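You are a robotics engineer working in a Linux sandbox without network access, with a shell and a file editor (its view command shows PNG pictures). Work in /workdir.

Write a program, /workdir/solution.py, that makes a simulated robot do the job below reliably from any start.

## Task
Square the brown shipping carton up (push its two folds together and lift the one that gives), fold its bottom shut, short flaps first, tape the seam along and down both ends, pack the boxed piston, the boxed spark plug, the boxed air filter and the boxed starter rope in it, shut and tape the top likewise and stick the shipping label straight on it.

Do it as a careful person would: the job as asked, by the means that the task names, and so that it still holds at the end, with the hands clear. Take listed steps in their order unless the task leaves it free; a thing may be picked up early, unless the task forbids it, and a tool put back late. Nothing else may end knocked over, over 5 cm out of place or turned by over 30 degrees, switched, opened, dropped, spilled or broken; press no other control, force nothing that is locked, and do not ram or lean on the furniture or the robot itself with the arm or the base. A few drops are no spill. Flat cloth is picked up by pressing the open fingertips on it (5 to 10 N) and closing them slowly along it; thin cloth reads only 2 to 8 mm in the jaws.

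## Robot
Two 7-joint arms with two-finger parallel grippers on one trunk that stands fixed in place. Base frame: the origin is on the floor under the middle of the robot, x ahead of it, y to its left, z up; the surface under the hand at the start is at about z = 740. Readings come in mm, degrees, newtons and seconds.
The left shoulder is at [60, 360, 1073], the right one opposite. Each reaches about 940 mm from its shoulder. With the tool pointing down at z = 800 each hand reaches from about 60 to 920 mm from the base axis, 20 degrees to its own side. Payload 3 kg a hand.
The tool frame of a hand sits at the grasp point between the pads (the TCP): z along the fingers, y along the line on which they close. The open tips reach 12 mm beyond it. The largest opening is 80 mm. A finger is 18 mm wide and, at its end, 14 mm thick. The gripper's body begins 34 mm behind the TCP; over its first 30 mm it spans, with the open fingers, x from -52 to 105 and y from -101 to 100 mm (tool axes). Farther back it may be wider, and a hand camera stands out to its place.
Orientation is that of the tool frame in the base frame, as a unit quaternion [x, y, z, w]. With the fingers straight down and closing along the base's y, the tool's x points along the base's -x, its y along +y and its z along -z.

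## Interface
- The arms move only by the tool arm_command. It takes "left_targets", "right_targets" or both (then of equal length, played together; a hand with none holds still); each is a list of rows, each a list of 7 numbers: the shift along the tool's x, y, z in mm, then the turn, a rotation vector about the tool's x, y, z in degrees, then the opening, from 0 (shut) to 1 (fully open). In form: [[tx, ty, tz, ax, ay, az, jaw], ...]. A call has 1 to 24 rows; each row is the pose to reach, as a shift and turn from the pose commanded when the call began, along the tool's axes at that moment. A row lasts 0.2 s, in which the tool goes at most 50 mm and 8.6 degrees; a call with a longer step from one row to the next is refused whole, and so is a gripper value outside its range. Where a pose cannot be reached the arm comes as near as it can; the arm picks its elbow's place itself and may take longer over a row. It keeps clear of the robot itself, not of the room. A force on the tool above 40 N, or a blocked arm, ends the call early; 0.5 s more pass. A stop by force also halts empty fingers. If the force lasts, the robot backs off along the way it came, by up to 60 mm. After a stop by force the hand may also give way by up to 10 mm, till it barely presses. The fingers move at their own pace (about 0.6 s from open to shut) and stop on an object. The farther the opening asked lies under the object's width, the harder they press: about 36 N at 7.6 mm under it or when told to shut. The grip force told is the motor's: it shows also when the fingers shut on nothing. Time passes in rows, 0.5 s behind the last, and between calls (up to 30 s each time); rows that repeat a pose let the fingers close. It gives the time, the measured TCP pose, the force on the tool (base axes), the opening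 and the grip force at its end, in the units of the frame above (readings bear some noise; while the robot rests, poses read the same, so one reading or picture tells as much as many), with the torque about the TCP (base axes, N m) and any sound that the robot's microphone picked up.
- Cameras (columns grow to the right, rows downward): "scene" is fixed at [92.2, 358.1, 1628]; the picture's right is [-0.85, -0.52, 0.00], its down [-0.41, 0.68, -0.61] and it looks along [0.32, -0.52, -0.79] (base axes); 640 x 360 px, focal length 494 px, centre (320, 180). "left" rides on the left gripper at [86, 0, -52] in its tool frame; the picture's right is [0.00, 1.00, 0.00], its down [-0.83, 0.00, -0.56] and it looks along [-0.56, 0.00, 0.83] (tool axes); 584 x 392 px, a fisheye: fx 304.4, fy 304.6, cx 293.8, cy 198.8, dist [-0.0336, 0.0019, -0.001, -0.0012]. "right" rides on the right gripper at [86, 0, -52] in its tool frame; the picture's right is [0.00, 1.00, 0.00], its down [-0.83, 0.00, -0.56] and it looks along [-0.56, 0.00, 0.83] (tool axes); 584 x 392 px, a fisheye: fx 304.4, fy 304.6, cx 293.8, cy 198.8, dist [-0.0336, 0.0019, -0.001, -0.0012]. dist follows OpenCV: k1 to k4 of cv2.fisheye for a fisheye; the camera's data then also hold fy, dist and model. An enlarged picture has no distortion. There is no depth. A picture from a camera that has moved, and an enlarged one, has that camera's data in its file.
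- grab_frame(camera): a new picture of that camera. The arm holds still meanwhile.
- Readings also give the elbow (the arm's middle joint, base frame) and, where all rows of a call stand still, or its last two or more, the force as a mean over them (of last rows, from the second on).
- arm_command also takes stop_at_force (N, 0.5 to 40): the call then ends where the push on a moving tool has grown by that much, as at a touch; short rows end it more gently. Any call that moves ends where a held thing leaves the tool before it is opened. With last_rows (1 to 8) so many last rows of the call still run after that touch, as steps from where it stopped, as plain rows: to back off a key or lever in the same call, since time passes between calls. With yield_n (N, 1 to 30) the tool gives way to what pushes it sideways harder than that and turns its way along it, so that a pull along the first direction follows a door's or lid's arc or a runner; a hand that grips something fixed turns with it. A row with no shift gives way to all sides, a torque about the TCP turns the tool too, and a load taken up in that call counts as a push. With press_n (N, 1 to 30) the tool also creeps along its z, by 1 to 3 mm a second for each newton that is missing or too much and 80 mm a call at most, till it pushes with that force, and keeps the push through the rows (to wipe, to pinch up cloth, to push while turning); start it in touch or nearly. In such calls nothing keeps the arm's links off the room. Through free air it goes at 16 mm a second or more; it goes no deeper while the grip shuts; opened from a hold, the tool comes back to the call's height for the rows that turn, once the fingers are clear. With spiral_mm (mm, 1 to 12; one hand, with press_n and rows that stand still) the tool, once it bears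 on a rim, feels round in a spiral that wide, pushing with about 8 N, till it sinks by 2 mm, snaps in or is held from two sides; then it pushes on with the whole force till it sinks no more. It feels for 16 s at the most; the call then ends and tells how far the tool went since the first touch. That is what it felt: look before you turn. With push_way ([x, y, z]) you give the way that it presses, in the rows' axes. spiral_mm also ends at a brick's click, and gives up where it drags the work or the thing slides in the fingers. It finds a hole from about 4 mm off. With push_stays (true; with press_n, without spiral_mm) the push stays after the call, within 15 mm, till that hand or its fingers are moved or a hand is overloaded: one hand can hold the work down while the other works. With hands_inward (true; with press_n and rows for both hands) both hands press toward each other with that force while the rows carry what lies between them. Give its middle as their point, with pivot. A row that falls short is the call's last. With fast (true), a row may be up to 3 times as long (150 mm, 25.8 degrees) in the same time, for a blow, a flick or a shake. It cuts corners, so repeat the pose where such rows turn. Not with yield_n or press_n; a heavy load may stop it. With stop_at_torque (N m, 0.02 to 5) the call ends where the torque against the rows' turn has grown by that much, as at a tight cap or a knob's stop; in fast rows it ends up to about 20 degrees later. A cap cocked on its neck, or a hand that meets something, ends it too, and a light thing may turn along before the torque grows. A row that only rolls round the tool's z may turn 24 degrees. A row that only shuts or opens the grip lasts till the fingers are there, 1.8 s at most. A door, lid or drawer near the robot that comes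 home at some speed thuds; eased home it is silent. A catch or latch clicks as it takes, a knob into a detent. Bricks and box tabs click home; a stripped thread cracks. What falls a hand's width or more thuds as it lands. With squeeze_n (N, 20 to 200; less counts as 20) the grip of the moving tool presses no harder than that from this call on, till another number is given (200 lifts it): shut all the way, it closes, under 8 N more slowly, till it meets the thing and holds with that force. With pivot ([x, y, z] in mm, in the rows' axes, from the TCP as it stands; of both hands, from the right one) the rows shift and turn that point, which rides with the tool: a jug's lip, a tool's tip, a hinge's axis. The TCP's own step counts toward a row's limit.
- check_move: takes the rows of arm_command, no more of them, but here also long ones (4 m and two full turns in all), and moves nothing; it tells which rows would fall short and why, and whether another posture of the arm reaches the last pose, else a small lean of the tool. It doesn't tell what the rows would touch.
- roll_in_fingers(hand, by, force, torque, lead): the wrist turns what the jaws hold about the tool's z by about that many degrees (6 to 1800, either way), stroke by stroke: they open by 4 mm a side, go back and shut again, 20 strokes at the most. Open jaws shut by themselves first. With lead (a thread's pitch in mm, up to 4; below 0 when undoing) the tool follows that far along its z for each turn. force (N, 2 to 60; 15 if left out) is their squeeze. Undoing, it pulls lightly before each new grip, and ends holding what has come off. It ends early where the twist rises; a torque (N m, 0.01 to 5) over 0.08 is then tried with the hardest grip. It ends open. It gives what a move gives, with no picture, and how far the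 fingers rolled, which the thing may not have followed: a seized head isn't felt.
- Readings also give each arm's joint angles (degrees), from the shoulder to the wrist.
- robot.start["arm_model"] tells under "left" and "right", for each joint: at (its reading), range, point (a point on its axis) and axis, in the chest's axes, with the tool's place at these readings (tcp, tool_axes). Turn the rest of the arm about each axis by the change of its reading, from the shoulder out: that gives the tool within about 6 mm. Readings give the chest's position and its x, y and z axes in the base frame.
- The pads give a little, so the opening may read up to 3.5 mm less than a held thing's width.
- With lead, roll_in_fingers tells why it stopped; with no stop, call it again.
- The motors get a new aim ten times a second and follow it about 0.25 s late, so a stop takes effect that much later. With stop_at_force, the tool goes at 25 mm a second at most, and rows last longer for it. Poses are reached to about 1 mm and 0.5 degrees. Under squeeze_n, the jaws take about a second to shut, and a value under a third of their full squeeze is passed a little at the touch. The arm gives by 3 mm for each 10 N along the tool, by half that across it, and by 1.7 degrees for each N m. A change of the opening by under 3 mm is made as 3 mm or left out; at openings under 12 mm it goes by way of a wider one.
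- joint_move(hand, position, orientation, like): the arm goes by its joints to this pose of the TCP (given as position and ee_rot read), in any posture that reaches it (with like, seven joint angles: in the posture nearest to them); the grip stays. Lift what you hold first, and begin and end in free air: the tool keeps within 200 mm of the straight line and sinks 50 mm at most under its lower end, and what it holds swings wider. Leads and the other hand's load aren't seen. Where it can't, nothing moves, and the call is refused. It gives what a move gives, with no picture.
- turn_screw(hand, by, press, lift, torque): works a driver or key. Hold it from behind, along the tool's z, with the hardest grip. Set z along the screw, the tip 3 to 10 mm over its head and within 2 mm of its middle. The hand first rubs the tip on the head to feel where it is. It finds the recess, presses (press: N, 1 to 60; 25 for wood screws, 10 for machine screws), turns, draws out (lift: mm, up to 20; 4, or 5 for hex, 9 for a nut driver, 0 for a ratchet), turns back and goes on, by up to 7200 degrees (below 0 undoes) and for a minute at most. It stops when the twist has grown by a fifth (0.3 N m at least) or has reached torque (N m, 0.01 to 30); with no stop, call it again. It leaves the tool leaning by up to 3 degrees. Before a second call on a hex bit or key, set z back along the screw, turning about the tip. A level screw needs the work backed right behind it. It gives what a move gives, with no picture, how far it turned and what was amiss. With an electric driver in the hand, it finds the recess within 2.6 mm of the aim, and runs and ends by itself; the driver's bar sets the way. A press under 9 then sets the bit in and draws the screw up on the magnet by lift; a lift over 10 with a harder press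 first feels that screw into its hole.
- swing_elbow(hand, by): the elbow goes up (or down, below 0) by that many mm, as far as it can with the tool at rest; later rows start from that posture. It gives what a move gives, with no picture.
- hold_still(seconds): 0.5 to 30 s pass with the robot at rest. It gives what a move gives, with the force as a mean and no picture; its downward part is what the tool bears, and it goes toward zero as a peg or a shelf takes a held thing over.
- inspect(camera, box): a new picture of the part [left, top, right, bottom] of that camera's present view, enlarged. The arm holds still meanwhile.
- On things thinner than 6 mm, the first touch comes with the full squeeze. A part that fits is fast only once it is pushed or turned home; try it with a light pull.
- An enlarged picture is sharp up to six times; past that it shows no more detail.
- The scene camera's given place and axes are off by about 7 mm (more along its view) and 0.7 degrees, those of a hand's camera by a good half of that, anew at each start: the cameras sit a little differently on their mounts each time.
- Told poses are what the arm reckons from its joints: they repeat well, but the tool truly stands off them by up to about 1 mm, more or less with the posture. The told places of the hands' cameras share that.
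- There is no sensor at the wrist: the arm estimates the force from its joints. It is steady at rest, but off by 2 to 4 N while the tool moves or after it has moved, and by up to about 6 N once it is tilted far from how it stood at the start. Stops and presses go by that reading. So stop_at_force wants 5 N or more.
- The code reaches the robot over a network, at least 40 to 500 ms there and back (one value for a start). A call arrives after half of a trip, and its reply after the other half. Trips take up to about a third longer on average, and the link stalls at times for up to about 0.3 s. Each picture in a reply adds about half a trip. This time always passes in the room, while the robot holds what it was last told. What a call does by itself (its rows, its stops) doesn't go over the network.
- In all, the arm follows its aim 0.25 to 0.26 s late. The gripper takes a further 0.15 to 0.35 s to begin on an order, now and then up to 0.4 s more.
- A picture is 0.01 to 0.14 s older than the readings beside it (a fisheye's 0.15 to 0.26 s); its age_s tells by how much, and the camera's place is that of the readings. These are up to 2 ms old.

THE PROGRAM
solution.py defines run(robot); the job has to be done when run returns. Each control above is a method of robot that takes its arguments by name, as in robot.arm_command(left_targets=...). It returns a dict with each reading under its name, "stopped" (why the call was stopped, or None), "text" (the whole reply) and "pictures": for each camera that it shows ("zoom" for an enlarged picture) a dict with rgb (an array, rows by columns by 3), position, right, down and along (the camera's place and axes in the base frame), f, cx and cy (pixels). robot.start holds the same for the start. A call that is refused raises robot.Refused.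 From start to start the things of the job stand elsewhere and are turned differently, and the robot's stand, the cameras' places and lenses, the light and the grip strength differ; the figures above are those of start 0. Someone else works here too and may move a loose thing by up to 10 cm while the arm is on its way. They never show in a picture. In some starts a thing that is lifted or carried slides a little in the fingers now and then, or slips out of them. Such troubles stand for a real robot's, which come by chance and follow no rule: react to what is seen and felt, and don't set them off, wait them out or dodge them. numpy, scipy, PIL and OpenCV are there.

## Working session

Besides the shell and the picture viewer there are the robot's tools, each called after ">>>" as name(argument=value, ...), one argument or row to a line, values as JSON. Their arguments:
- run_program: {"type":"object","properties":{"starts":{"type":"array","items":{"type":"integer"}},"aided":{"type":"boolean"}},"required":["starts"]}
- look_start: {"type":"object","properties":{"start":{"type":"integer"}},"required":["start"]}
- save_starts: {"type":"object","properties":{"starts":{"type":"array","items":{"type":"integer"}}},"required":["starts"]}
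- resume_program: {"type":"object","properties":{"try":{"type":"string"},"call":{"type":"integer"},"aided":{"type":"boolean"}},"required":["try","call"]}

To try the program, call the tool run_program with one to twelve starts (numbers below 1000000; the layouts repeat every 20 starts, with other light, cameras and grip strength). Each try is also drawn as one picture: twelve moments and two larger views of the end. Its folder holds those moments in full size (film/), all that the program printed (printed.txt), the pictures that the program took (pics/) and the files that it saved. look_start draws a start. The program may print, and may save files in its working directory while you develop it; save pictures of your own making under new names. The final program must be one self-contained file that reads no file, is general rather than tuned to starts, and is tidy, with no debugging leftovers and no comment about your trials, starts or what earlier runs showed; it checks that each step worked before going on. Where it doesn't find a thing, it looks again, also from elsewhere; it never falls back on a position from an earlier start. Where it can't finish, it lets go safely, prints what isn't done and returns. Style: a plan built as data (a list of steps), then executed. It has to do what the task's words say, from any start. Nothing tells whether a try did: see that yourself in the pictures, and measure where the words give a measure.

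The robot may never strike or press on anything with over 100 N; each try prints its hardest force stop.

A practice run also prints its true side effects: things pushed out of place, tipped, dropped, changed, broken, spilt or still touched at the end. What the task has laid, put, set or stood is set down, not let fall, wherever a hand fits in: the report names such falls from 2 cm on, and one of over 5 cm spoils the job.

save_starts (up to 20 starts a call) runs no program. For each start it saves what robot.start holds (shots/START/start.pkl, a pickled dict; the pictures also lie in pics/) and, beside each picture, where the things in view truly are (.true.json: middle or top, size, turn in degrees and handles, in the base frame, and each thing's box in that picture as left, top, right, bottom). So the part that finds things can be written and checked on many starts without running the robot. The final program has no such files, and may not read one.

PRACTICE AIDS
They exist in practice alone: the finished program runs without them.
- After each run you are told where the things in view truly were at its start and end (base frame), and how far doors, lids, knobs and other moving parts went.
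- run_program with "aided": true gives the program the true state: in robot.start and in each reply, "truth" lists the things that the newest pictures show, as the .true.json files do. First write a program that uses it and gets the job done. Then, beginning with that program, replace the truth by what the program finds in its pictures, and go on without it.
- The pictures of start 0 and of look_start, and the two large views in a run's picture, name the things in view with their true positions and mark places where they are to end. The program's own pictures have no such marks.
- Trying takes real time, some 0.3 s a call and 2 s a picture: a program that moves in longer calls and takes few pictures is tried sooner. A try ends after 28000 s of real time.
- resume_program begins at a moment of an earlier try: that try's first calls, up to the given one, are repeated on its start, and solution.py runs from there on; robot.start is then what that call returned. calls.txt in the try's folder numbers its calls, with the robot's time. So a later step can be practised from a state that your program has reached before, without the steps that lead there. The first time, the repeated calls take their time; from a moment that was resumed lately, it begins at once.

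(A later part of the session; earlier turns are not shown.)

>>> run_program(
  starts=[1306,1307,1308,1309,1310,1311,1312,1313,1314,1315,1316,1317],
)

```text
start 1306: the program ran to its end; ended at 1398 s after 637 calls; force stops 0; side effects: none; picture: runs/114_start1306/film.png
truly, at the start (base frame, mm): brown shipping carton middle [477.0, -141.0, 742.0], turned -10.0 degrees; boxed piston middle [421.0, 69.0, 768.0], turned -45.0 degrees; brown shipping carton inside top [470.0, -185.0, 828.0], turned -10.0 degrees; boxed spark plug middle [410.0, 267.0, 753.0], turned -120.0 degrees; boxed air filter middle [545.0, 341.0, 757.0], turned 159.0 degrees; boxed starter rope middle [531.0, 146.0, 755.0], turned -133.0 degrees; shipping label middle [703.0, 159.0, 815.0], turned -86.0 degrees; brown shipping carton back wall middle [645.0, -172.0, 752.0], turned to 178.0 degrees (shut 90.0, open 0.0); brown shipping carton back bottom flap middle [628.0, -264.0, 752.0], turned to 0.0 degrees (shut 90.0, open 0.0); brown shipping carton front bottom flap middle [461.0, -234.0, 742.0], turned to 0.1 degrees (shut 90.0, open 0.0); label feeder middle [729.0, 161.0, 777.0], turned -86.0 degrees; brown shipping carton back top flap middle [661.0, -79.0, 752.0], turned to 0.0 degrees (shut 90.0, open 0.0); brown shipping carton left wall middle [443.0, -135.0, 749.0], turned to 2.0 degrees (shut 90.0, open 0.0); brown shipping carton left bottom flap middle [427.0, -223.0, 749.0], turned to 0.0 degrees (shut 90.0, open 0.0); brown shipping carton left top flap middle [459.0, -47.0, 749.0], turned to 0.0 degrees (shut 90.0, open 0.0); brown shipping carton front top flap middle [494.0, -49.0, 742.0], turned to 0.0 degrees (shut 90.0, open 0.0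)
truly, at the end (base frame, mm): brown shipping carton middle [573.0, -239.0, 792.0], turned -123.0 degrees; shipping label middle [466.0, -171.0, 845.0], turned 147.0 degrees; red tape gun middle [548.0, -511.0, 769.0], turned 0.0 degrees; brown shipping carton right top flap middle [454.0, -258.0, 839.0], turned to 90.1 degrees (shut 90.0, open 0.0); brown shipping carton right wall middle [431.0, -295.0, 792.0], turned to 87.8 degrees (shut 90.0, open 0.0); brown shipping carton front top flap middle [537.0, -215.0, 843.0], turned to 90.2 degrees (shut 90.0, open 0.0)
truly, parts that move: brown shipping carton back wall turns from 90 (shut) to 0 (open) degrees: 178 at the start, 45 to 178 on the way, 92.2 at the end; brown shipping carton back bottom flap turns from 90 (shut) to 0 (open) degrees: 0 at the start, -1.5 to 90.3 on the way, 90 at the end; brown shipping carton front bottom flap turns from 90 (shut) to 0 (open) degrees: 0.1 at the start, -0.6 to 90.3 on the way, 90 at the end; brown shipping carton back top flap turns from 90 (shut) to 0 (open) degrees: 0 at the start, -2.3 to 90.3 on the way, 90.2 at the end; brown shipping carton left wall turns from 90 (shut) to 0 (open) degrees: 2 at the start, 2 to 135 on the way, 87.8 at the end; brown shipping carton left bottom flap turns from 90 (shut) to 0 (open) degrees: 0 at the start, -0.2 to 155.1 on the way, 89.7 at the end; brown shipping carton left top flap turns from 90 (shut) to 0 (open) degrees: 0 at the start, -0.1 to 154.9 on the way, 90.1 at the end; brown shipping carton front top flap turns from 90 (shut) to 0 (open) degrees: 0 at the start, -2.7 to 90.3 on the way, 90.2 at the end
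Trying to square the carton up: out of reach.
Trying to square the carton up: the carton does not stay square.
Trying to tape the top: stopped in row 5 (right hand): the held thing left the tool; the commanded pose is now the measured one.
Trying to tape the top: the seam is not taped.
The carton is packed, taped and labelled.

start 1307: the program ran to its end; ended at 488 s after 230 calls; force stops 0; side effects: none; picture: runs/114_start1307/film.png
truly, at the start (base frame, mm): brown shipping carton middle [630.0, -45.0, 742.0], turned -90.0 degrees; boxed piston middle [482.0, 267.0, 768.0], turned -86.0 degrees; brown shipping carton inside top [585.0, -45.0, 828.0], turned -90.0 degrees; boxed spark plug middle [600.0, 364.0, 753.0], turned -82.0 degrees; boxed air filter middle [566.0, 221.0, 757.0], turned -174.0 degrees; boxed starter rope middle [736.0, 314.0, 755.0], turned 76.0 degrees; shipping label middle [770.0, 200.0, 815.0], turned -90.0 degrees; brown shipping carton left bottom flap middle [540.0, -10.0, 749.0], turned to 0.0 degrees (shut 90.0, open 0.0); brown shipping carton front bottom flap middle [536.0, -45.0, 742.0], turned to 0.0 degrees (shut 90.0, open 0.0); brown shipping carton back bottom flap middle [536.0, -215.0, 752.0], turned to 0.0 degrees (shut 90.0, open 0.0); brown shipping carton left wall middle [630.0, -10.0, 749.0], turned to 2.0 degrees (shut 90.0, open 0.0); brown shipping carton back wall middle [630.0, -215.0, 752.0], turned to 178.0 degrees (shut 90.0, open 0.0); brown shipping carton left top flap middle [720.0, -10.0, 749.0], turned to 0.0 degrees (shut 90.0, open 0.0); brown shipping carton front top flap middle [724.0, -45.0, 742.0], turned to 0.0 degrees (shut 90.0, open 0.0); brown shipping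 carton back top flap middle [724.0, -215.0, 752.0], turned to 0.0 degrees (shut 90.0, open 0.0)
truly, at the end (base frame, mm): brown shipping carton middle [431.0, -141.0, 876.0], turned -115.0 degrees; boxed piston middle [482.0, 267.0, 768.0], turned -86.0 degrees; brown shipping carton inside top [510.0, -177.0, 921.0], turned -115.0 degrees; boxed spark plug middle [600.0, 364.0, 753.0], turned -82.0 degrees; boxed air filter middle [553.0, 232.0, 757.0], turned -169.0 degrees; boxed starter rope middle [738.0, 314.0, 755.0], turned 77.0 degrees; shipping label middle [770.0, 200.0, 815.0], turned -90.0 degrees; brown shipping carton right bottom flap middle [477.0, -252.0, 924.0], turned to 88.9 degrees (shut 90.0, open 0.0); brown shipping carton right wall middle [457.0, -291.0, 876.0], turned to 87.7 degrees (shut 90.0, open 0.0); brown shipping carton back bottom flap middle [555.0, -206.0, 954.0], turned to 51.3 degrees (shut 90.0, open 0.0); brown shipping carton front bottom flap middle [462.0, -155.0, 954.0], turned to 51.4 degrees (shut 90.0, open 0.0); brown shipping carton right top flap middle [457.0, -291.0, 787.0], turned to 0.0 degrees (shut 90.0, open 0.0); brown shipping carton back wall middle [586.0, -220.0, 876.0], turned to 92.3 degrees (shut 90.0, open 0.0)
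truly, parts that move: brown shipping carton left bottom flap turns from 90 (shut) to 0 (open) degrees: 0 at the start, -0.1 to 155.2 on the way, 88.9 at the end; brown shipping carton front bottom flap turns from 90 (shut) to 0 (open) degrees: 0 at the start, -1.7 to 88.9 on the way, 51.4 at the end; brown shipping carton back bottom flap turns from 90 (shut) to 0 (open) degrees: 0 at the start, -1.5 to 88.5 on the way, 51.3 at the end; brown shipping carton left wall turns from 90 (shut) to 0 (open) degrees: 2 at the start, 2 to 135 on the way, 87.7 at the end; brown shipping carton back wall turns from 90 (shut) to 0 (open) degrees: 178 at the start, 45 to 178 on the way, 92.3 at the end; brown shipping carton left top flap turns from 90 (shut) to 0 (open) degrees: 0 at the start, 0 to 0.3 on the way, 0.3 at the end; brown shipping carton front top flap turns from 90 (shut) to 0 (open) degrees: 0 at the start, -2.2 to 5.5 on the way, 1.1 at the end; brown shipping carton back top flap turns from 90 (shut) to 0 (open) degrees: 0 at the start, -3.2 to 4.3 on the way, 1 at the end
Trying to tape the bottom: stopped in row 7 (right hand): the held thing left the tool; the commanded pose is now the measured one.
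Trying to tape the bottom: the seam is not taped.
Trying to tape the bottom: stopped in row 19 (left hand): the held thing left the tool; the commanded pose is now the measured one.
Trying to tape the bottom: the seam is not taped.
Trying to tape the bottom: there is no room to take the tape gun.
Trying to tape the bottom: the seam is not taped.
Trying to tape the bottom: there is no room to take the tape gun.
Trying to tape the bottom: the seam is not taped.
Trying to tape the bottom: there is no room to take the tape gun.
Trying to tape the bottom: the seam is not taped.
Trying to tape the bottom: there is no room to take the tape gun.
Trying to tape the bottom: the seam is not taped.
Not done: tape the bottom; have the tape gun back in its place; turn the carton upright; pack the piston; pack the spark plug; pack the air filter; pack the starter rope; fold the first short top flap; fold the second short top flap; fold the first long top flap; fold the second long top flap; tape the top; have the tape gun back in its place; lay the label on; press the label down; clear the hands.

start 1308: the program ran to its end; ended at 1178 s after 585 calls; force stops 0; side effects: none; picture: runs/114_start1308/film.png
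truly, at the start (base frame, mm): brown shipping carton middle [483.0, -115.0, 742.0], turned -98.0 degrees; boxed piston middle [358.0, 124.0, 768.0], turned -129.0 degrees; brown shipping carton inside top [439.0, -109.0, 828.0], turned -98.0 degrees; boxed spark plug middle [373.0, 234.0, 753.0], turned -138.0 degrees; boxed air filter middle [535.0, 256.0, 757.0], turned 11.0 degrees; boxed starter rope middle [506.0, 74.0, 755.0], turned 97.0 degrees; shipping label middle [654.0, 141.0, 815.0], turned -59.0 degrees; carton leaflet middle [825.0, -204.0, 873.0], turned -86.0 degrees; label feeder middle [677.0, 154.0, 777.0], turned -59.0 degrees; brown shipping carton back top flap middle [551.0, -297.0, 752.0], turned to 0.0 degrees (shut 90.0, open 0.0); brown shipping carton front top flap middle [576.0, -129.0, 742.0], turned to 0.0 degrees (shut 90.0, open 0.0); brown shipping carton left top flap middle [577.0, -94.0, 749.0], turned to 0.0 degrees (shut 90.0, open 0.0); brown shipping carton back wall middle [458.0, -284.0, 752.0], turned to 178.0 degrees (shut 90.0, open 0.0); brown shipping carton left wall middle [488.0, -81.0, 749.0], turned to 2.0 degrees (shut 90.0, open 0.0); brown shipping carton right wall middle [453.0, -319.0, 745.0], turned to 2.0 degrees (shut 90.0, open 0.0); brown shipping carton back bottom flap middle [365.0, -270.0, 752.0], turned to 0.0 degrees (shut 90.0, open 0.0)
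truly, at the end (base frame, mm): brown shipping carton middle [546.0, -239.0, 792.0], turned -120.0 degrees; shipping label middle [431.0, -184.0, 845.0], turned 151.0 degrees; red tape gun middle [500.0, -507.0, 769.0], turned 1.0 degrees; brown shipping carton right top flap middle [429.0, -267.0, 839.0], turned to 90.0 degrees (shut 90.0, open 0.0); brown shipping carton right wall middle [409.0, -305.0, 792.0], turned to 87.7 degrees (shut 90.0, open 0.0); brown shipping carton front top flap middle [508.0, -218.0, 843.0], turned to 90.2 degrees (shut 90.0, open 0.0); brown shipping carton back top flap middle [429.0, -180.0, 843.0], turned to 90.3 degrees (shut 90.0, open 0.0)
truly, parts that move: brown shipping carton back top flap turns from 90 (shut) to 0 (open) degrees: 0 at the start, -3 to 90.3 on the way, 90.3 at the end; brown shipping carton front top flap turns from 90 (shut) to 0 (open) degrees: 0 at the start, -2.5 to 90.3 on the way, 90.2 at the end; brown shipping carton left top flap turns from 90 (shut) to 0 (open) degrees: 0 at the start, -0.2 to 155.3 on the way, 91.2 at the end; brown shipping carton back wall turns from 90 (shut) to 0 (open) degrees: 178 at the start, 45 to 178 on the way, 92.3 at the end; brown shipping carton left wall turns from 90 (shut) to 0 (open) degrees: 2 at the start, 2 to 135 on the way, 87.7 at the end; brown shipping carton right wall turns from 90 (shut) to 0 (open) degrees: 2 at the start, 2 to 135 on the way, 87.7 at the end; brown shipping carton back bottom flap turns from 90 (shut) to 0 (open) degrees: 0 at the start, -1.4 to 90.3 on the way, 90 at the end; brown shipping carton front bottom flap turns from 90 (shut) to 0 (open) degrees: 0 at the start, -1.5 to 90.3 on the way, 90 at the end
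Trying to pack the spark plug: stopped (left hand): the held thing left the tool; the commanded pose is now the measured one.
Trying to pack the spark plug: the spark plug is not in the carton.
The carton is packed, taped and labelled.

start 1309: the program ran to its end; ended at 1326 s after 638 calls; force stops 0; side effects: none; picture: runs/114_start1309/film.png
truly, at the start (base frame, mm): brown shipping carton middle [602.0, -98.0, 742.0], turned -119.0 degrees; boxed piston middle [660.0, 317.0, 768.0], turned 73.0 degrees; brown shipping carton inside top [563.0, -77.0, 828.0], turned -119.0 degrees; boxed spark plug middle [414.0, 133.0, 753.0], turned -85.0 degrees; boxed air filter middle [653.0, 166.0, 757.0], turned -174.0 degrees; boxed starter rope middle [535.0, 155.0, 755.0], turned 61.0 degrees; shipping label middle [796.0, 69.0, 815.0], turned -52.0 degrees; brown shipping carton back bottom flap middle [438.0, -202.0, 752.0], turned to 0.0 degrees (shut 90.0, open 0.0); brown shipping carton back wall middle [520.0, -247.0, 752.0], turned to 178.0 degrees (shut 90.0, open 0.0); brown shipping carton front bottom flap middle [520.0, -53.0, 742.0], turned to 0.0 degrees (shut 90.0, open 0.0); brown shipping carton left bottom flap middle [541.0, -24.0, 749.0], turned to 0.0 degrees (shut 90.0, open 0.0); brown shipping carton left wall middle [619.0, -68.0, 749.0], turned to 2.0 degrees (shut 90.0, open 0.0); brown shipping carton back top flap middle [603.0, -293.0, 752.0], turned to 0.0 degrees (shut 90.0, open 0.0); brown shipping carton front top flap middle [685.0, -144.0, 742.0], turned to 0.0 degrees (shut 90.0, open 0.0); brown shipping carton left top flap middle [698.0, -111.0, 749.0], turned to 0.0 degrees (shut 90.0, open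 0.0); label feeder middle [816.0, 85.0, 777.0], turned -52.0 degrees
truly, at the end (base frame, mm): brown shipping carton middle [587.0, -239.0, 792.0], turned -126.0 degrees; shipping label middle [481.0, -163.0, 845.0], turned 144.0 degrees; brown shipping carton right top flap middle [467.0, -252.0, 839.0], turned to 90.6 degrees (shut 90.0, open 0.0); brown shipping carton right wall middle [443.0, -288.0, 792.0], turned to 87.8 degrees (shut 90.0, open 0.0); red tape gun middle [603.0, -518.0, 769.0], turned 0.0 degrees; brown shipping carton front top flap middle [552.0, -213.0, 843.0], turned to 90.2 degrees (shut 90.0, open 0.0)
truly, parts that move: brown shipping carton back bottom flap turns from 90 (shut) to 0 (open) degrees: 0 at the start, -1.5 to 90.3 on the way, 90 at the end; brown shipping carton back wall turns from 90 (shut) to 0 (open) degrees: 178 at the start, 45 to 178 on the way, 92.2 at the end; brown shipping carton front bottom flap turns from 90 (shut) to 0 (open) degrees: 0 at the start, -0.4 to 90.3 on the way, 90 at the end; brown shipping carton left bottom flap turns from 90 (shut) to 0 (open) degrees: 0 at the start, -0.3 to 156 on the way, 89.7 at the end; brown shipping carton left wall turns from 90 (shut) to 0 (open) degrees: 2 at the start, 2 to 135 on the way, 87.8 at the end; brown shipping carton back top flap turns from 90 (shut) to 0 (open) degrees: 0 at the start, -2.9 to 90.3 on the way, 90.2 at the end; brown shipping carton front top flap turns from 90 (shut) to 0 (open) degrees: 0 at the start, -3.3 to 90.3 on the way, 90.2 at the end; brown shipping carton left top flap turns from 90 (shut) to 0 (open) degrees: 0 at the start, -0.6 to 154.9 on the way, 90.5 at the end
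Trying to pack the starter rope: the starter rope is no longer where it was.
Trying to pack the starter rope: the starter rope is not in the carton.
Trying to tape the top: stopped in row 15 (right hand): the held thing left the tool; the commanded pose is now the measured one.
Trying to tape the top: the seam is not taped.
The carton is packed, taped and labelled.

start 1310: the program ran to its end; ended at 1090 s after 519 calls; force stops 0; side effects: none; picture: runs/114_start1310/film.png
truly, at the start (base frame, mm): brown shipping carton middle [494.0, -84.0, 742.0], turned -102.0 degrees; boxed piston middle [482.0, 272.0, 768.0], turned 89.0 degrees; brown shipping carton inside top [451.0, -74.0, 828.0], turned -102.0 degrees; boxed spark plug middle [484.0, 361.0, 753.0], turned -106.0 degrees; boxed air filter middle [555.0, 142.0, 757.0], turned 74.0 degrees; boxed starter rope middle [447.0, 157.0, 755.0], turned -144.0 degrees; shipping label middle [736.0, 59.0, 815.0], turned -90.0 degrees; brown shipping carton front top flap middle [586.0, -104.0, 742.0], turned to 0.0 degrees (shut 90.0, open 0.0); brown shipping carton left top flap middle [590.0, -69.0, 749.0], turned to 0.0 degrees (shut 90.0, open 0.0); brown shipping carton left wall middle [502.0, -49.0, 749.0], turned to 2.0 degrees (shut 90.0, open 0.0); brown shipping carton back top flap middle [549.0, -270.0, 752.0], turned to 0.0 degrees (shut 90.0, open 0.0); brown shipping carton back wall middle [458.0, -250.0, 752.0], turned to 178.0 degrees (shut 90.0, open 0.0); brown shipping carton left bottom flap middle [414.0, -30.0, 749.0], turned to 0.0 degrees (shut 90.0, open 0.0); brown shipping carton front bottom flap middle [403.0, -63.0, 742.0], turned to 0.0 degrees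 (shut 90.0, open 0.0); brown shipping carton back bottom flap middle [366.0, -229.0, 752.0], turned to 0.0 degrees (shut 90.0, open 0.0); carton leaflet middle [827.0, -256.0, 873.0], turned -86.0 degrees
truly, at the end (base frame, mm): brown shipping carton middle [568.0, -244.0, 793.0], turned -118.0 degrees; boxed air filter middle [522.0, -221.0, 787.0], turned 148.0 degrees; boxed starter rope middle [455.0, -184.0, 816.0], turned 61.0 degrees; shipping label middle [736.0, 59.0, 815.0], turned -90.0 degrees; brown shipping carton right top flap middle [452.0, -275.0, 838.0], turned to 91.3 degrees (shut 90.0, open 0.0); brown shipping carton right wall middle [432.0, -313.0, 792.0], turned to 87.8 degrees (shut 90.0, open 0.0); red tape gun middle [633.0, 200.0, 789.0], turned -131.0 degrees; brown shipping carton front top flap middle [538.0, -228.0, 870.0], turned to 51.7 degrees (shut 90.0, open 0.0); brown shipping carton back top flap middle [442.0, -184.0, 870.0], turned to 51.6 degrees (shut 90.0, open 0.0)
truly, parts that move: brown shipping carton front top flap turns from 90 (shut) to 0 (open) degrees: 0 at the start, -2 to 89 on the way, 51.7 at the end; brown shipping carton left top flap turns from 90 (shut) to 0 (open) degrees: 0 at the start, -0.4 to 155.6 on the way, 90.6 at the end; brown shipping carton left wall turns from 90 (shut) to 0 (open) degrees: 2 at the start, 2 to 135 on the way, 87.8 at the end; brown shipping carton back top flap turns from 90 (shut) to 0 (open) degrees: 0 at the start, -3.3 to 89 on the way, 51.6 at the end; brown shipping carton back wall turns from 90 (shut) to 0 (open) degrees: 178 at the start, 45 to 178 on the way, 92.2 at the end; brown shipping carton left bottom flap turns from 90 (shut) to 0 (open) degrees: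 0 at the start, 0 to 154.6 on the way, 89.7 at the end; brown shipping carton front bottom flap turns from 90 (shut) to 0 (open) degrees: 0 at the start, -1.7 to 90.3 on the way, 90 at the end; brown shipping carton back bottom flap turns from 90 (shut) to 0 (open) degrees: 0 at the start, -1.5 to 90.3 on the way, 90 at the end
Trying to tape the top: stopped in row 11 (right hand): the held thing left the tool; the commanded pose is now the measured one.
Trying to tape the top: the seam is not taped.
Trying to tape the top: the right arm has no posture for this.
Trying to tape the top: the seam is not taped.
Trying to tape the top: out of reach.
A hand is hindered: out of reach.
A hand is hindered: out of reach.
A hand is hindered: out of reach.
A hand is hindered: out of reach.
Trying to tape the top: the seam is not taped.
Trying to tape the top: out of reach.
A hand is hindered: out of reach.
A hand is hindered: out of reach.
A hand is hindered: out of reach.
A hand is hindered: out of reach.
Trying to tape the top: the seam is not taped.
Trying to tape the top: out of reach.
A hand is hindered: out of reach.
A hand is hindered: out of reach.
A hand is hindered: out of reach.
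A hand is hindered: out of reach.
Trying to tape the top: the seam is not taped.
Trying to tape the top: out of reach.
A hand is hindered: out of reach.
A hand is hindered: out of reach.
A hand is hindered: out of reach.
A hand is hindered: out of reach.
Trying to tape the top: the seam is not taped.
Not done: tape the top; have the tape gun back in its place; lay the label on; press the label down; clear the hands.

start 1311: the program ran to its end; ended at 1307 s after 556 calls; force stops 0; side effects: none; picture: runs/114_start1311/film.png
truly, at the start (base frame, mm): brown shipping carton middle [543.0, 15.0, 742.0], turned -73.0 degrees; boxed piston middle [728.0, 46.0, 768.0], turned 156.0 degrees; brown shipping carton inside top [500.0, 2.0, 828.0], turned -73.0 degrees; boxed spark plug middle [397.0, 195.0, 753.0], turned -42.0 degrees; boxed air filter middle [530.0, 336.0, 757.0], turned -47.0 degrees; boxed starter rope middle [552.0, 210.0, 755.0], turned -86.0 degrees; shipping label middle [665.0, 265.0, 815.0], turned -100.0 degrees; label feeder middle [691.0, 260.0, 777.0], turned -100.0 degrees; brown shipping carton back wall middle [592.0, -147.0, 752.0], turned to 178.0 degrees (shut 90.0, open 0.0); brown shipping carton back top flap middle [682.0, -120.0, 752.0], turned to 0.0 degrees (shut 90.0, open 0.0); brown shipping carton right top flap middle [688.0, -155.0, 745.0], turned to -0.0 degrees (shut 90.0, open 0.0); brown shipping carton right wall middle [602.0, -181.0, 745.0], turned to 2.0 degrees (shut 90.0, open 0.0); brown shipping carton back bottom flap middle [502.0, -174.0, 752.0], turned to 0.0 degrees (shut 90.0, open 0.0); brown shipping carton right bottom flap middle [516.0, -207.0, 745.0], turned to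 -0.0 degrees (shut 90.0, open 0.0); brown shipping carton front top flap middle [632.0, 43.0, 742.0], turned to 0.0 degrees (shut 90.0, open 0.0); carton leaflet middle [914.0, -200.0, 873.0], turned -87.0 degrees
truly, at the end (base frame, mm): brown shipping carton middle [588.0, -212.0, 792.0], turned -124.0 degrees; shipping label middle [480.0, -144.0, 845.0], turned 146.0 degrees; red tape gun middle [550.0, -412.0, 769.0], turned 0.0 degrees; brown shipping carton right top flap middle [469.0, -231.0, 839.0], turned to 90.3 degrees (shut 90.0, open 0.0); brown shipping carton right wall middle [446.0, -268.0, 792.0], turned to 87.8 degrees (shut 90.0, open 0.0); label feeder middle [691.0, 260.0, 777.0], turned -100.0 degrees
truly, parts that move: brown shipping carton back wall turns from 90 (shut) to 0 (open) degrees: 178 at the start, 45 to 178 on the way, 92.2 at the end; brown shipping carton back top flap turns from 90 (shut) to 0 (open) degrees: 0 at the start, -3.1 to 90.3 on the way, 90.2 at the end; brown shipping carton right top flap turns from 90 (shut) to 0 (open) degrees: -0 at the start, -0 to 157.7 on the way, 90.3 at the end; brown shipping carton right wall turns from 90 (shut) to 0 (open) degrees: 2 at the start, 2 to 135 on the way, 87.8 at the end; brown shipping carton back bottom flap turns from 90 (shut) to 0 (open) degrees: 0 at the start, -1.5 to 90.3 on the way, 90 at the end; brown shipping carton right bottom flap turns from 90 (shut) to 0 (open) degrees: -0 at the start, -0 to 155.8 on the way, 89.7 at the end; brown shipping carton front top flap turns from 90 (shut) to 0 (open) degrees: 0 at the start, -2.6 to 90.3 on the way, 90.2 at the end; brown shipping carton left top flap turns from 90 (shut) to 0 (open) degrees: 0 at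 the start, -0.4 to 157.7 on the way, 90.9 at the end
The carton is packed, taped and labelled.

start 1312: the program ran to its end; ended at 1338 s after 647 calls; force stops 0; side effects: none; picture: runs/114_start1312/film.png
truly, at the start (base frame, mm): brown shipping carton middle [526.0, -108.0, 742.0], turned -63.0 degrees; boxed piston middle [702.0, 281.0, 768.0], turned 49.0 degrees; brown shipping carton inside top [486.0, -128.0, 828.0], turned -63.0 degrees; boxed spark plug middle [425.0, 104.0, 753.0], turned 106.0 degrees; boxed air filter middle [627.0, 197.0, 757.0], turned -174.0 degrees; boxed starter rope middle [506.0, 104.0, 755.0], turned 100.0 degrees; shipping label middle [733.0, 150.0, 815.0], turned -77.0 degrees; brown shipping carton back bottom flap middle [519.0, -302.0, 752.0], turned to 0.0 degrees (shut 90.0, open 0.0); brown shipping carton back wall middle [602.0, -260.0, 752.0], turned to 178.0 degrees (shut 90.0, open 0.0); brown shipping carton back top flap middle [686.0, -218.0, 752.0], turned to 0.0 degrees (shut 90.0, open 0.0); brown shipping carton front bottom flap middle [442.0, -150.0, 742.0], turned to 0.0 degrees (shut 90.0, open 0.0); red tape gun middle [594.0, -506.0, 769.0], turned 2.0 degrees; brown shipping carton left bottom flap middle [430.0, -117.0, 749.0], turned to 0.0 degrees (shut 90.0, open 0.0); brown shipping carton left wall middle [510.0, -77.0, 749.0], turned to 2.0 degrees (shut 90.0, open 0.0); brown shipping carton front top flap middle [610.0, -66.0, 742.0], turned to 0.0 degrees (shut 90.0, open 0.0); brown shipping carton left top flap middle [591.0, -36.0, 749.0], turned to 0.0 degrees (shut 90.0, open 0.0)
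truly, at the end (base frame, mm): brown shipping carton middle [573.0, -256.0, 792.0], turned -127.0 degrees; shipping label middle [466.0, -185.0, 845.0], turned 143.0 degrees; brown shipping carton right top flap middle [453.0, -268.0, 839.0], turned to 90.5 degrees (shut 90.0, open 0.0); brown shipping carton right wall middle [428.0, -303.0, 792.0], turned to 87.8 degrees (shut 90.0, open 0.0); red tape gun middle [596.0, -510.0, 769.0], turned 0.0 degrees; brown shipping carton front top flap middle [538.0, -230.0, 843.0], turned to 90.2 degrees (shut 90.0, open 0.0); brown shipping carton back top flap middle [465.0, -182.0, 843.0], turned to 90.2 degrees (shut 90.0, open 0.0)
truly, parts that move: brown shipping carton back bottom flap turns from 90 (shut) to 0 (open) degrees: 0 at the start, -1.4 to 90.3 on the way, 90 at the end; brown shipping carton back wall turns from 90 (shut) to 0 (open) degrees: 178 at the start, 45 to 178 on the way, 92.2 at the end; brown shipping carton back top flap turns from 90 (shut) to 0 (open) degrees: 0 at the start, -4.2 to 90.3 on the way, 90.2 at the end; brown shipping carton front bottom flap turns from 90 (shut) to 0 (open) degrees: 0 at the start, -1.7 to 90.3 on the way, 90 at the end; brown shipping carton left bottom flap turns from 90 (shut) to 0 (open) degrees: 0 at the start, -0.3 to 157.2 on the way, 89.7 at the end; brown shipping carton left wall turns from 90 (shut) to 0 (open) degrees: 2 at the start, 2 to 135 on the way, 87.8 at the end; brown shipping carton front top flap turns from 90 (shut) to 0 (open) degrees: 0 at the start, -2.1 to 90.3 on the way, 90.2 at the end; brown shipping carton left top flap turns from 90 (shut) to 0 (open) degrees: 0 at the start, -0.2 to 156.4 on the way, 91.3 at the end
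Trying to tape the top: the tape gun has slid in the hand.
Trying to tape the top: the seam is not taped.
The carton is packed, taped and labelled.

start 1313: the program ran to its end; ended at 1274 s after 557 calls; force stops 0; side effects: none; picture: runs/114_start1313/film.png
truly, at the start (base frame, mm): brown shipping carton middle [580.0, -95.0, 742.0], turned -90.0 degrees; boxed piston middle [519.0, 248.0, 768.0], turned -150.0 degrees; brown shipping carton inside top [535.0, -95.0, 828.0], turned -90.0 degrees; boxed spark plug middle [625.0, 142.0, 753.0], turned -115.0 degrees; boxed air filter middle [640.0, 289.0, 757.0], turned -136.0 degrees; boxed starter rope middle [502.0, 122.0, 755.0], turned 109.0 degrees; shipping label middle [720.0, 150.0, 815.0], turned -90.0 degrees; brown shipping carton back wall middle [580.0, -265.0, 752.0], turned to 178.0 degrees (shut 90.0, open 0.0); brown shipping carton back bottom flap middle [486.0, -265.0, 752.0], turned to 0.0 degrees (shut 90.0, open 0.0); label feeder middle [746.0, 150.0, 777.0], turned -90.0 degrees; brown shipping carton back top flap middle [674.0, -265.0, 752.0], turned to 0.0 degrees (shut 90.0, open 0.0); brown shipping carton front bottom flap middle [486.0, -95.0, 742.0], turned to 0.0 degrees (shut 90.0, open 0.0); brown shipping carton left wall middle [580.0, -60.0, 749.0], turned to 2.0 degrees (shut 90.0, open 0.0); brown shipping carton left bottom flap middle [490.0, -60.0, 749.0], turned to 0.0 degrees (shut 90.0, open 0.0); brown shipping carton front top flap middle [674.0, -95.0, 742.0], turned to 0.0 degrees (shut 90.0, open 0.0); brown shipping carton left top flap middle [670.0, -60.0, 749.0], turned to 0.0 degrees (shut 90.0, open 0.0)
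truly, at the end (base frame, mm): brown shipping carton middle [583.0, -235.0, 792.0], turned -128.0 degrees; shipping label middle [474.0, -163.0, 845.0], turned 142.0 degrees; brown shipping carton right top flap middle [463.0, -246.0, 838.0], turned to 91.7 degrees (shut 90.0, open 0.0); red tape gun middle [602.0, -507.0, 769.0], turned 1.0 degrees; brown shipping carton right wall middle [438.0, -281.0, 792.0], turned to 87.8 degrees (shut 90.0, open 0.0); brown shipping carton front top flap middle [549.0, -208.0, 843.0], turned to 90.2 degrees (shut 90.0, open 0.0)
truly, parts that move: brown shipping carton back wall turns from 90 (shut) to 0 (open) degrees: 178 at the start, 45 to 178 on the way, 92.2 at the end; brown shipping carton back bottom flap turns from 90 (shut) to 0 (open) degrees: 0 at the start, -1.5 to 90.3 on the way, 90 at the end; brown shipping carton back top flap turns from 90 (shut) to 0 (open) degrees: 0 at the start, -3.5 to 90.3 on the way, 90.2 at the end; brown shipping carton front bottom flap turns from 90 (shut) to 0 (open) degrees: 0 at the start, -1.6 to 90.3 on the way, 90 at the end; brown shipping carton left wall turns from 90 (shut) to 0 (open) degrees: 2 at the start, 2 to 135 on the way, 87.8 at the end; brown shipping carton left bottom flap turns from 90 (shut) to 0 (open) degrees: 0 at the start, -0.1 to 155.3 on the way, 89.7 at the end; brown shipping carton front top flap turns from 90 (shut) to 0 (open) degrees: 0 at the start, -2.4 to 90.3 on the way, 90.2 at the end; brown shipping carton left top flap turns from 90 (shut) to 0 (open) degrees: 0 at the start, -0.1 to 156.8 on the way, 92.4 at the end
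The carton is packed, taped and labelled.

start 1314: the program ran to its end; ended at 1334 s after 619 calls; force stops 0; side effects: none; picture: runs/114_start1314/film.png
truly, at the start (base frame, mm): brown shipping carton middle [669.0, -99.0, 742.0], turned -94.0 degrees; boxed piston middle [445.0, 160.0, 768.0], turned 167.0 degrees; brown shipping carton inside top [625.0, -96.0, 828.0], turned -94.0 degrees; boxed spark plug middle [452.0, 254.0, 753.0], turned 89.0 degrees; boxed air filter middle [567.0, 220.0, 757.0], turned -159.0 degrees; boxed starter rope middle [549.0, 108.0, 755.0], turned 12.0 degrees; shipping label middle [741.0, 195.0, 815.0], turned -64.0 degrees; brown shipping carton back bottom flap middle [564.0, -263.0, 752.0], turned to 0.0 degrees (shut 90.0, open 0.0); brown shipping carton back wall middle [658.0, -269.0, 752.0], turned to 178.0 degrees (shut 90.0, open 0.0); brown shipping carton front bottom flap middle [576.0, -93.0, 742.0], turned to 0.0 degrees (shut 90.0, open 0.0); brown shipping carton back top flap middle [752.0, -275.0, 752.0], turned to 0.0 degrees (shut 90.0, open 0.0); brown shipping carton left bottom flap middle [582.0, -58.0, 749.0], turned to 0.0 degrees (shut 90.0, open 0.0); brown shipping carton left wall middle [672.0, -64.0, 749.0], turned to 2.0 degrees (shut 90.0, open 0.0); label feeder middle [765.0, 207.0, 777.0], turned -64.0 degrees; red tape gun middle [594.0, -506.0, 769.0], turned 2.0 degrees; brown shipping carton front top flap middle [763.0, -106.0, 742.0], turned to 0.0 degrees (shut 90.0, open 0.0)
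truly, at the end (base frame, mm): brown shipping carton middle [586.0, -233.0, 792.0], turned -126.0 degrees; shipping label middle [479.0, -159.0, 845.0], turned 145.0 degrees; brown shipping carton right top flap middle [466.0, -247.0, 839.0], turned to 90.1 degrees (shut 90.0, open 0.0); red tape gun middle [597.0, -509.0, 769.0], turned 1.0 degrees; brown shipping carton right wall middle [442.0, -283.0, 792.0], turned to 87.8 degrees (shut 90.0, open 0.0); brown shipping carton front top flap middle [551.0, -208.0, 843.0], turned to 90.1 degrees (shut 90.0, open 0.0)
truly, parts that move: brown shipping carton back bottom flap turns from 90 (shut) to 0 (open) degrees: 0 at the start, -1.5 to 90.3 on the way, 90 at the end; brown shipping carton back wall turns from 90 (shut) to 0 (open) degrees: 178 at the start, 45 to 178 on the way, 92.2 at the end; brown shipping carton front bottom flap turns from 90 (shut) to 0 (open) degrees: 0 at the start, -1.7 to 90.3 on the way, 90 at the end; brown shipping carton back top flap turns from 90 (shut) to 0 (open) degrees: 0 at the start, -4 to 90.3 on the way, 90.2 at the end; brown shipping carton left bottom flap turns from 90 (shut) to 0 (open) degrees: 0 at the start, -0.1 to 155.3 on the way, 89.7 at the end; brown shipping carton left wall turns from 90 (shut) to 0 (open) degrees: 2 at the start, 2 to 135 on the way, 87.8 at the end; brown shipping carton front top flap turns from 90 (shut) to 0 (open) degrees: 0 at the start, -2.5 to 90.3 on the way, 90.1 at the end; brown shipping carton right bottom flap turns from 90 (shut) to 0 (open) degrees: -0 at the start, -0 to 156.9 on the way, 89.7 at the end
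Trying to tape the bottom: stopped in row 6 (right hand): the held thing left the tool; the commanded pose is now the measured one.
Trying to have the tape gun back in its place: stopped in row 13 (right hand): the held thing left the tool; the commanded pose is now the measured one.
Trying to have the tape gun back in its place: the tape gun is not in its place.
The carton is packed, taped and labelled.

start 1315: the program ran to its end; ended at 1179 s after 555 calls; force stops 0; side effects: none; picture: runs/114_start1315/film.png
truly, at the start (base frame, mm): brown shipping carton middle [558.0, -82.0, 742.0], turned -103.0 degrees; boxed piston middle [438.0, 133.0, 768.0], turned -67.0 degrees; brown shipping carton inside top [514.0, -72.0, 828.0], turned -103.0 degrees; boxed spark plug middle [655.0, 300.0, 753.0], turned 103.0 degrees; boxed air filter middle [556.0, 242.0, 757.0], turned -158.0 degrees; boxed starter rope middle [542.0, 113.0, 755.0], turned -68.0 degrees; shipping label middle [760.0, 175.0, 815.0], turned -74.0 degrees; brown shipping carton back top flap middle [611.0, -268.0, 752.0], turned to 0.0 degrees (shut 90.0, open 0.0); brown shipping carton front top flap middle [649.0, -103.0, 742.0], turned to 0.0 degrees (shut 90.0, open 0.0); brown shipping carton left top flap middle [653.0, -68.0, 749.0], turned to 0.0 degrees (shut 90.0, open 0.0); brown shipping carton back wall middle [520.0, -247.0, 752.0], turned to 178.0 degrees (shut 90.0, open 0.0); brown shipping carton left wall middle [566.0, -48.0, 749.0], turned to 2.0 degrees (shut 90.0, open 0.0); carton leaflet middle [936.0, -284.0, 873.0], turned -87.0 degrees; red tape gun middle [594.0, -456.0, 769.0], turned 2.0 degrees; brown shipping carton back bottom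 flap middle [428.0, -227.0, 752.0], turned to 0.0 degrees (shut 90.0, open 0.0); brown shipping carton front bottom flap middle [466.0, -61.0, 742.0], turned to 0.0 degrees (shut 90.0, open 0.0)
truly, at the end (base frame, mm): brown shipping carton middle [583.0, -234.0, 792.0], turned -126.0 degrees; shipping label middle [476.0, -158.0, 845.0], turned 144.0 degrees; brown shipping carton right top flap middle [464.0, -249.0, 839.0], turned to 90.0 degrees (shut 90.0, open 0.0); brown shipping carton right wall middle [440.0, -285.0, 792.0], turned to 87.8 degrees (shut 90.0, open 0.0); red tape gun middle [602.0, -459.0, 769.0], turned 1.0 degrees; brown shipping carton front top flap middle [548.0, -209.0, 843.0], turned to 90.2 degrees (shut 90.0, open 0.0)
truly, parts that move: brown shipping carton back top flap turns from 90 (shut) to 0 (open) degrees: 0 at the start, -2.5 to 90.3 on the way, 90.2 at the end; brown shipping carton front top flap turns from 90 (shut) to 0 (open) degrees: 0 at the start, -2 to 90.3 on the way, 90.2 at the end; brown shipping carton left top flap turns from 90 (shut) to 0 (open) degrees: 0 at the start, -0.3 to 154 on the way, 90.1 at the end; brown shipping carton back wall turns from 90 (shut) to 0 (open) degrees: 178 at the start, 45 to 178 on the way, 92.2 at the end; brown shipping carton left wall turns from 90 (shut) to 0 (open) degrees: 2 at the start, 2 to 135 on the way, 87.8 at the end; brown shipping carton back bottom flap turns from 90 (shut) to 0 (open) degrees: 0 at the start, -1.5 to 90.3 on the way, 90 at the end; brown shipping carton front bottom flap turns from 90 (shut) to 0 (open) degrees: 0 at the start, -1.7 to 90.3 on the way, 90 at the end; brown shipping carton left bottom flap turns from 90 (shut)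 to 0 (open) degrees: 0 at the start, -0.4 to 155 on the way, 89.7 at the end
The carton is packed, taped and labelled.

start 1316: the program ran to its end; ended at 1205 s after 557 calls; force stops 0; side effects: none; picture: runs/114_start1316/film.png
truly, at the start (base frame, mm): brown shipping carton middle [429.0, -137.0, 742.0], turned -95.0 degrees; boxed piston middle [339.0, 64.0, 768.0], turned -28.0 degrees; brown shipping carton inside top [385.0, -133.0, 828.0], turned -95.0 degrees; boxed spark plug middle [332.0, 168.0, 753.0], turned 100.0 degrees; boxed air filter middle [539.0, 292.0, 757.0], turned -178.0 degrees; boxed starter rope middle [482.0, 113.0, 755.0], turned 58.0 degrees; shipping label middle [686.0, 93.0, 815.0], turned -66.0 degrees; brown shipping carton back top flap middle [508.0, -315.0, 752.0], turned to 0.0 degrees (shut 90.0, open 0.0); brown shipping carton front top flap middle [523.0, -145.0, 742.0], turned to 0.0 degrees (shut 90.0, open 0.0); brown shipping carton right top flap middle [501.0, -349.0, 745.0], turned to -0.0 degrees (shut 90.0, open 0.0); brown shipping carton left top flap middle [522.0, -110.0, 749.0], turned to 0.0 degrees (shut 90.0, open 0.0); brown shipping carton back wall middle [414.0, -306.0, 752.0], turned to 178.0 degrees (shut 90.0, open 0.0); carton leaflet middle [807.0, -297.0, 873.0], turned -80.0 degrees; brown shipping carton right wall middle [411.0, -341.0, 745.0], turned to 2.0 degrees (shut 90.0, open 0.0); brown shipping carton left wall middle [433.0, -102.0, 749.0], turned to 2.0 degrees (shut 90.0, open 0.0); label feeder middle [709.0, 104.0, 777.0], turned -66.0 degrees
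truly, at the end (base frame, mm): brown shipping carton middle [553.0, -237.0, 792.0], turned -119.0 degrees; shipping label middle [438.0, -178.0, 845.0], turned 152.0 degrees; red tape gun middle [499.0, -510.0, 769.0], turned 1.0 degrees; brown shipping carton right top flap middle [437.0, -266.0, 839.0], turned to 90.4 degrees (shut 90.0, open 0.0); brown shipping carton right wall middle [417.0, -305.0, 792.0], turned to 87.8 degrees (shut 90.0, open 0.0); brown shipping carton front top flap middle [515.0, -216.0, 843.0], turned to 90.2 degrees (shut 90.0, open 0.0); brown shipping carton back top flap middle [436.0, -180.0, 843.0], turned to 90.2 degrees (shut 90.0, open 0.0)
truly, parts that move: brown shipping carton back top flap turns from 90 (shut) to 0 (open) degrees: 0 at the start, -2.5 to 90.3 on the way, 90.2 at the end; brown shipping carton front top flap turns from 90 (shut) to 0 (open) degrees: 0 at the start, -1.3 to 90.3 on the way, 90.2 at the end; brown shipping carton right top flap turns from 90 (shut) to 0 (open) degrees: -0 at the start, -0 to 154.6 on the way, 90.4 at the end; brown shipping carton left top flap turns from 90 (shut) to 0 (open) degrees: 0 at the start, -0.4 to 156.4 on the way, 91.2 at the end; brown shipping carton back wall turns from 90 (shut) to 0 (open) degrees: 178 at the start, 45 to 178 on the way, 92.2 at the end; brown shipping carton right wall turns from 90 (shut) to 0 (open) degrees: 2 at the start, 2 to 135 on the way, 87.8 at the end; brown shipping carton left wall turns from 90 (shut) to 0 (open) degrees: 2 at the start, 2 to 135 on the way, 87.8 at the end; brown shipping carton back bottom flap turns from 90 (shut) to 0 (open) degrees: 0 at the start, -1.5 to 90.3 on the way, 90 at the end
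The carton is packed, taped and labelled.

start 1317: the program ran to its end; ended at 1232 s after 589 calls; force stops 0; side effects: none; picture: runs/114_start1317/film.png
truly, at the start (base frame, mm): brown shipping carton middle [485.0, -92.0, 742.0], turned -84.0 degrees; boxed piston middle [475.0, 125.0, 768.0], turned -27.0 degrees; brown shipping carton inside top [441.0, -97.0, 828.0], turned -84.0 degrees; boxed spark plug middle [471.0, 299.0, 753.0], turned -166.0 degrees; boxed air filter middle [579.0, 263.0, 757.0], turned 88.0 degrees; boxed starter rope middle [575.0, 132.0, 755.0], turned 79.0 degrees; shipping label middle [706.0, 104.0, 815.0], turned -102.0 degrees; brown shipping carton back top flap middle [596.0, -251.0, 752.0], turned to 0.0 degrees (shut 90.0, open 0.0); label feeder middle [732.0, 99.0, 777.0], turned -102.0 degrees; brown shipping carton right top flap middle [596.0, -286.0, 745.0], turned to -0.0 degrees (shut 90.0, open 0.0); brown shipping carton back wall middle [503.0, -261.0, 752.0], turned to 178.0 degrees (shut 90.0, open 0.0); brown shipping carton front top flap middle [578.0, -82.0, 742.0], turned to 0.0 degrees (shut 90.0, open 0.0); brown shipping carton left top flap middle [571.0, -47.0, 749.0], turned to 0.0 degrees (shut 90.0, open 0.0); carton leaflet middle [890.0, -275.0, 873.0], turned -88.0 degrees; brown shipping carton right wall middle [507.0, -296.0, 745.0], turned to 2.0 degrees (shut 90.0, open 0.0); brown shipping carton left wall middle [481.0, -57.0, 749.0], turned to 2.0 degrees (shut 90.0, open 0.0)
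truly, at the end (base frame, mm): brown shipping carton middle [584.0, -231.0, 792.0], turned -125.0 degrees; shipping label middle [474.0, -163.0, 845.0], turned 146.0 degrees; brown shipping carton right top flap middle [465.0, -246.0, 839.0], turned to 89.9 degrees (shut 90.0, open 0.0); red tape gun middle [599.0, -511.0, 769.0], turned 0.0 degrees; brown shipping carton right wall middle [441.0, -282.0, 792.0], turned to 87.8 degrees (shut 90.0, open 0.0); brown shipping carton front top flap middle [549.0, -206.0, 843.0], turned to 90.2 degrees (shut 90.0, open 0.0)
truly, parts that move: brown shipping carton back top flap turns from 90 (shut) to 0 (open) degrees: 0 at the start, -6.7 to 90.3 on the way, 90.2 at the end; brown shipping carton right top flap turns from 90 (shut) to 0 (open) degrees: -0 at the start, -0 to 153.7 on the way, 89.9 at the end; brown shipping carton back wall turns from 90 (shut) to 0 (open) degrees: 178 at the start, 45 to 178 on the way, 92.2 at the end; brown shipping carton front top flap turns from 90 (shut) to 0 (open) degrees: 0 at the start, -2.2 to 90.3 on the way, 90.2 at the end; brown shipping carton left top flap turns from 90 (shut) to 0 (open) degrees: 0 at the start, -0.5 to 156.7 on the way, 91.3 at the end; brown shipping carton right wall turns from 90 (shut) to 0 (open) degrees: 2 at the start, 2 to 135 on the way, 87.8 at the end; brown shipping carton left wall turns from 90 (shut) to 0 (open) degrees: 2 at the start, 2 to 135 on the way, 87.8 at the end; brown shipping carton back bottom flap turns from 90 (shut) to 0 (open) degrees: 0 at the start, -1.5 to 90.3 on the way, 90 at the end
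Trying to pack the piston: stopped in row 13 (left hand): the held thing left the tool; the commanded pose is now the measured one.
Trying to pack the piston: the piston is not in the carton.
The carton is packed, taped and labelled.
```

```bash
cd /workdir; python3 tmp/ends.py 114; cp tmp/a.png tmp/ends114.png; for s in 1307 1310; do ls runs/114_start$s/pics | grep png | tail -22 | tr '\n' ' '; echo; done; awk '{printf "%s:%s:%s ", $1,$2,substr($4,1,3)}' runs/114_start1307/calls.txt | cut -d' ' -f140-230; awk '{printf "%s:%s:%s ", $1,$2,substr($4,1,3)}' runs/114_start1310/calls.txt | cut -d' ' -f435-500
```

```text
123_right.png 143_right.png 157_right.png 171_right.png 174_right.png 177_right.png 183_right.png 187_right.png 198_right.png 203_right.png 207_left.png 213_left.png 217_left.png 235_right.png 239_right.png 244_right.png 248_right.png 252_right.png 256_right.png 261_right.png 265_right.png 269_right.png 
421_right.png 440_right.png 452_right.png 465_right.png 468_right.png 471_right.png 478_right.png 482_right.png 495_right.png 499_right.png 503_right.png 506_right.png 510_left.png 514_right.png 518_right.png 529_right.png 533_right.png 543_right.png 547_right.png 558_right.png 562_right.png 572_right.png 
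140:307.1:arm 141:308.1:hol 142:308.2:gra 143:312.4:arm 144:313.4:hol 145:313.5:gra 146:319.4:joi 147:320.7:arm 148:324.2:arm 149:325.2:hol 150:325.3:gra 151:327.4:arm 152:329.4:arm 153:331.6:arm 154:331.6:gra 155:333.4:arm 156:338.0:arm 157:341.3:arm 158:343.3:arm 159:344.7:arm 160:347.9:joi 161:349.3:arm 162:351.7:arm 163:352.8:hol 164:352.8:gra 165:355.9:arm 166:359.7:arm 167:360.8:hol 168:360.8:gra 169:367.2:arm 170:369.6:arm 171:370.6:hol 172:370.6:gra 173:375.2:joi 174:376.4:arm 175:379.9:arm 176:381.0:hol 177:381.1:gra 178:383.9:arm 179:385.8:arm 180:388.7:arm 181:388.8:gra 182:390.4:arm 183:395.1:arm 184:396.9:arm 185:401.3:arm 186:402.1:arm 187:406.1:arm 188:410.4:arm 189:411.7:arm 190:413.9:arm 191:414.8:arm 192:417.5:arm 193:419.5:joi 194:420.6:arm 195:423.0:arm 196:424.1:hol 197:424.1:gra 198:426.9:arm 199:430.4:arm 200:431.5:hol 201:431.6:gra 202:436.9:arm 203:439.2:arm 204:440.2:hol 205:440.3:gra 206:443.1:arm 207:446.1:arm 208:447.1:hol 209:447.2:gra 210:451.2:arm 211:453.5:arm 212:454.6:hol 213:454.6:gra 214:457.2:arm 215:461.0:arm 216:462.0:hol 217:462.1:gra 218:466.4:arm 219:468.6:arm 220:469.6:hol 221:469.7:gra 222:472.4:arm 223:475.4:arm 224:476.5:hol 225:476.5:gra 226:480.5:arm 227:483.4:arm 228:484.5:hol 229:484.5:gra 230:487.9:arm
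435:913.3:arm 436:914.7:arm 437:916.9:arm 438:918.0:arm 439:921.0:arm 440:924.0:joi 441:925.6:arm 442:927.9:arm 443:929.0:hol 444:929.1:gra 445:932.0:arm 446:935.9:arm 447:937.0:hol 448:937.1:gra 449:940.5:arm 450:941.6:hol 451:941.7:gra 452:947.5:joi 453:948.6:hol 454:948.7:gra 455:953.8:arm 456:955.5:arm 457:956.6:hol 458:956.7:gra 459:960.4:arm 460:963.5:arm 461:964.6:hol 462:964.7:gra 463:968.3:arm 464:972.4:arm 465:973.5:hol 466:973.6:gra 467:977.7:joi 468:979.6:arm 469:984.4:arm 470:986.6:arm 471:988.5:arm 472:990.1:arm 473:991.9:arm 474:995.2:joi 475:996.3:hol 476:996.4:gra 477:999.5:arm 478:1003.5:arm 479:1004.6:hol 480:1004.7:gra 481:1009.3:joi 482:1011.1:arm 483:1015.3:arm 484:1017.0:arm 485:1018.6:arm 486:1020.4:arm 487:1022.3:arm 488:1025.3:joi 489:1026.4:hol 490:1026.5:gra 491:1029.4:arm 492:1032.7:arm 493:1033.8:hol 494:1033.9:gra 495:1037.5:joi 496:1039.3:arm 497:1044.0:arm 498:1046.2:arm 499:1048.0:arm 500:1049.7:arm
```

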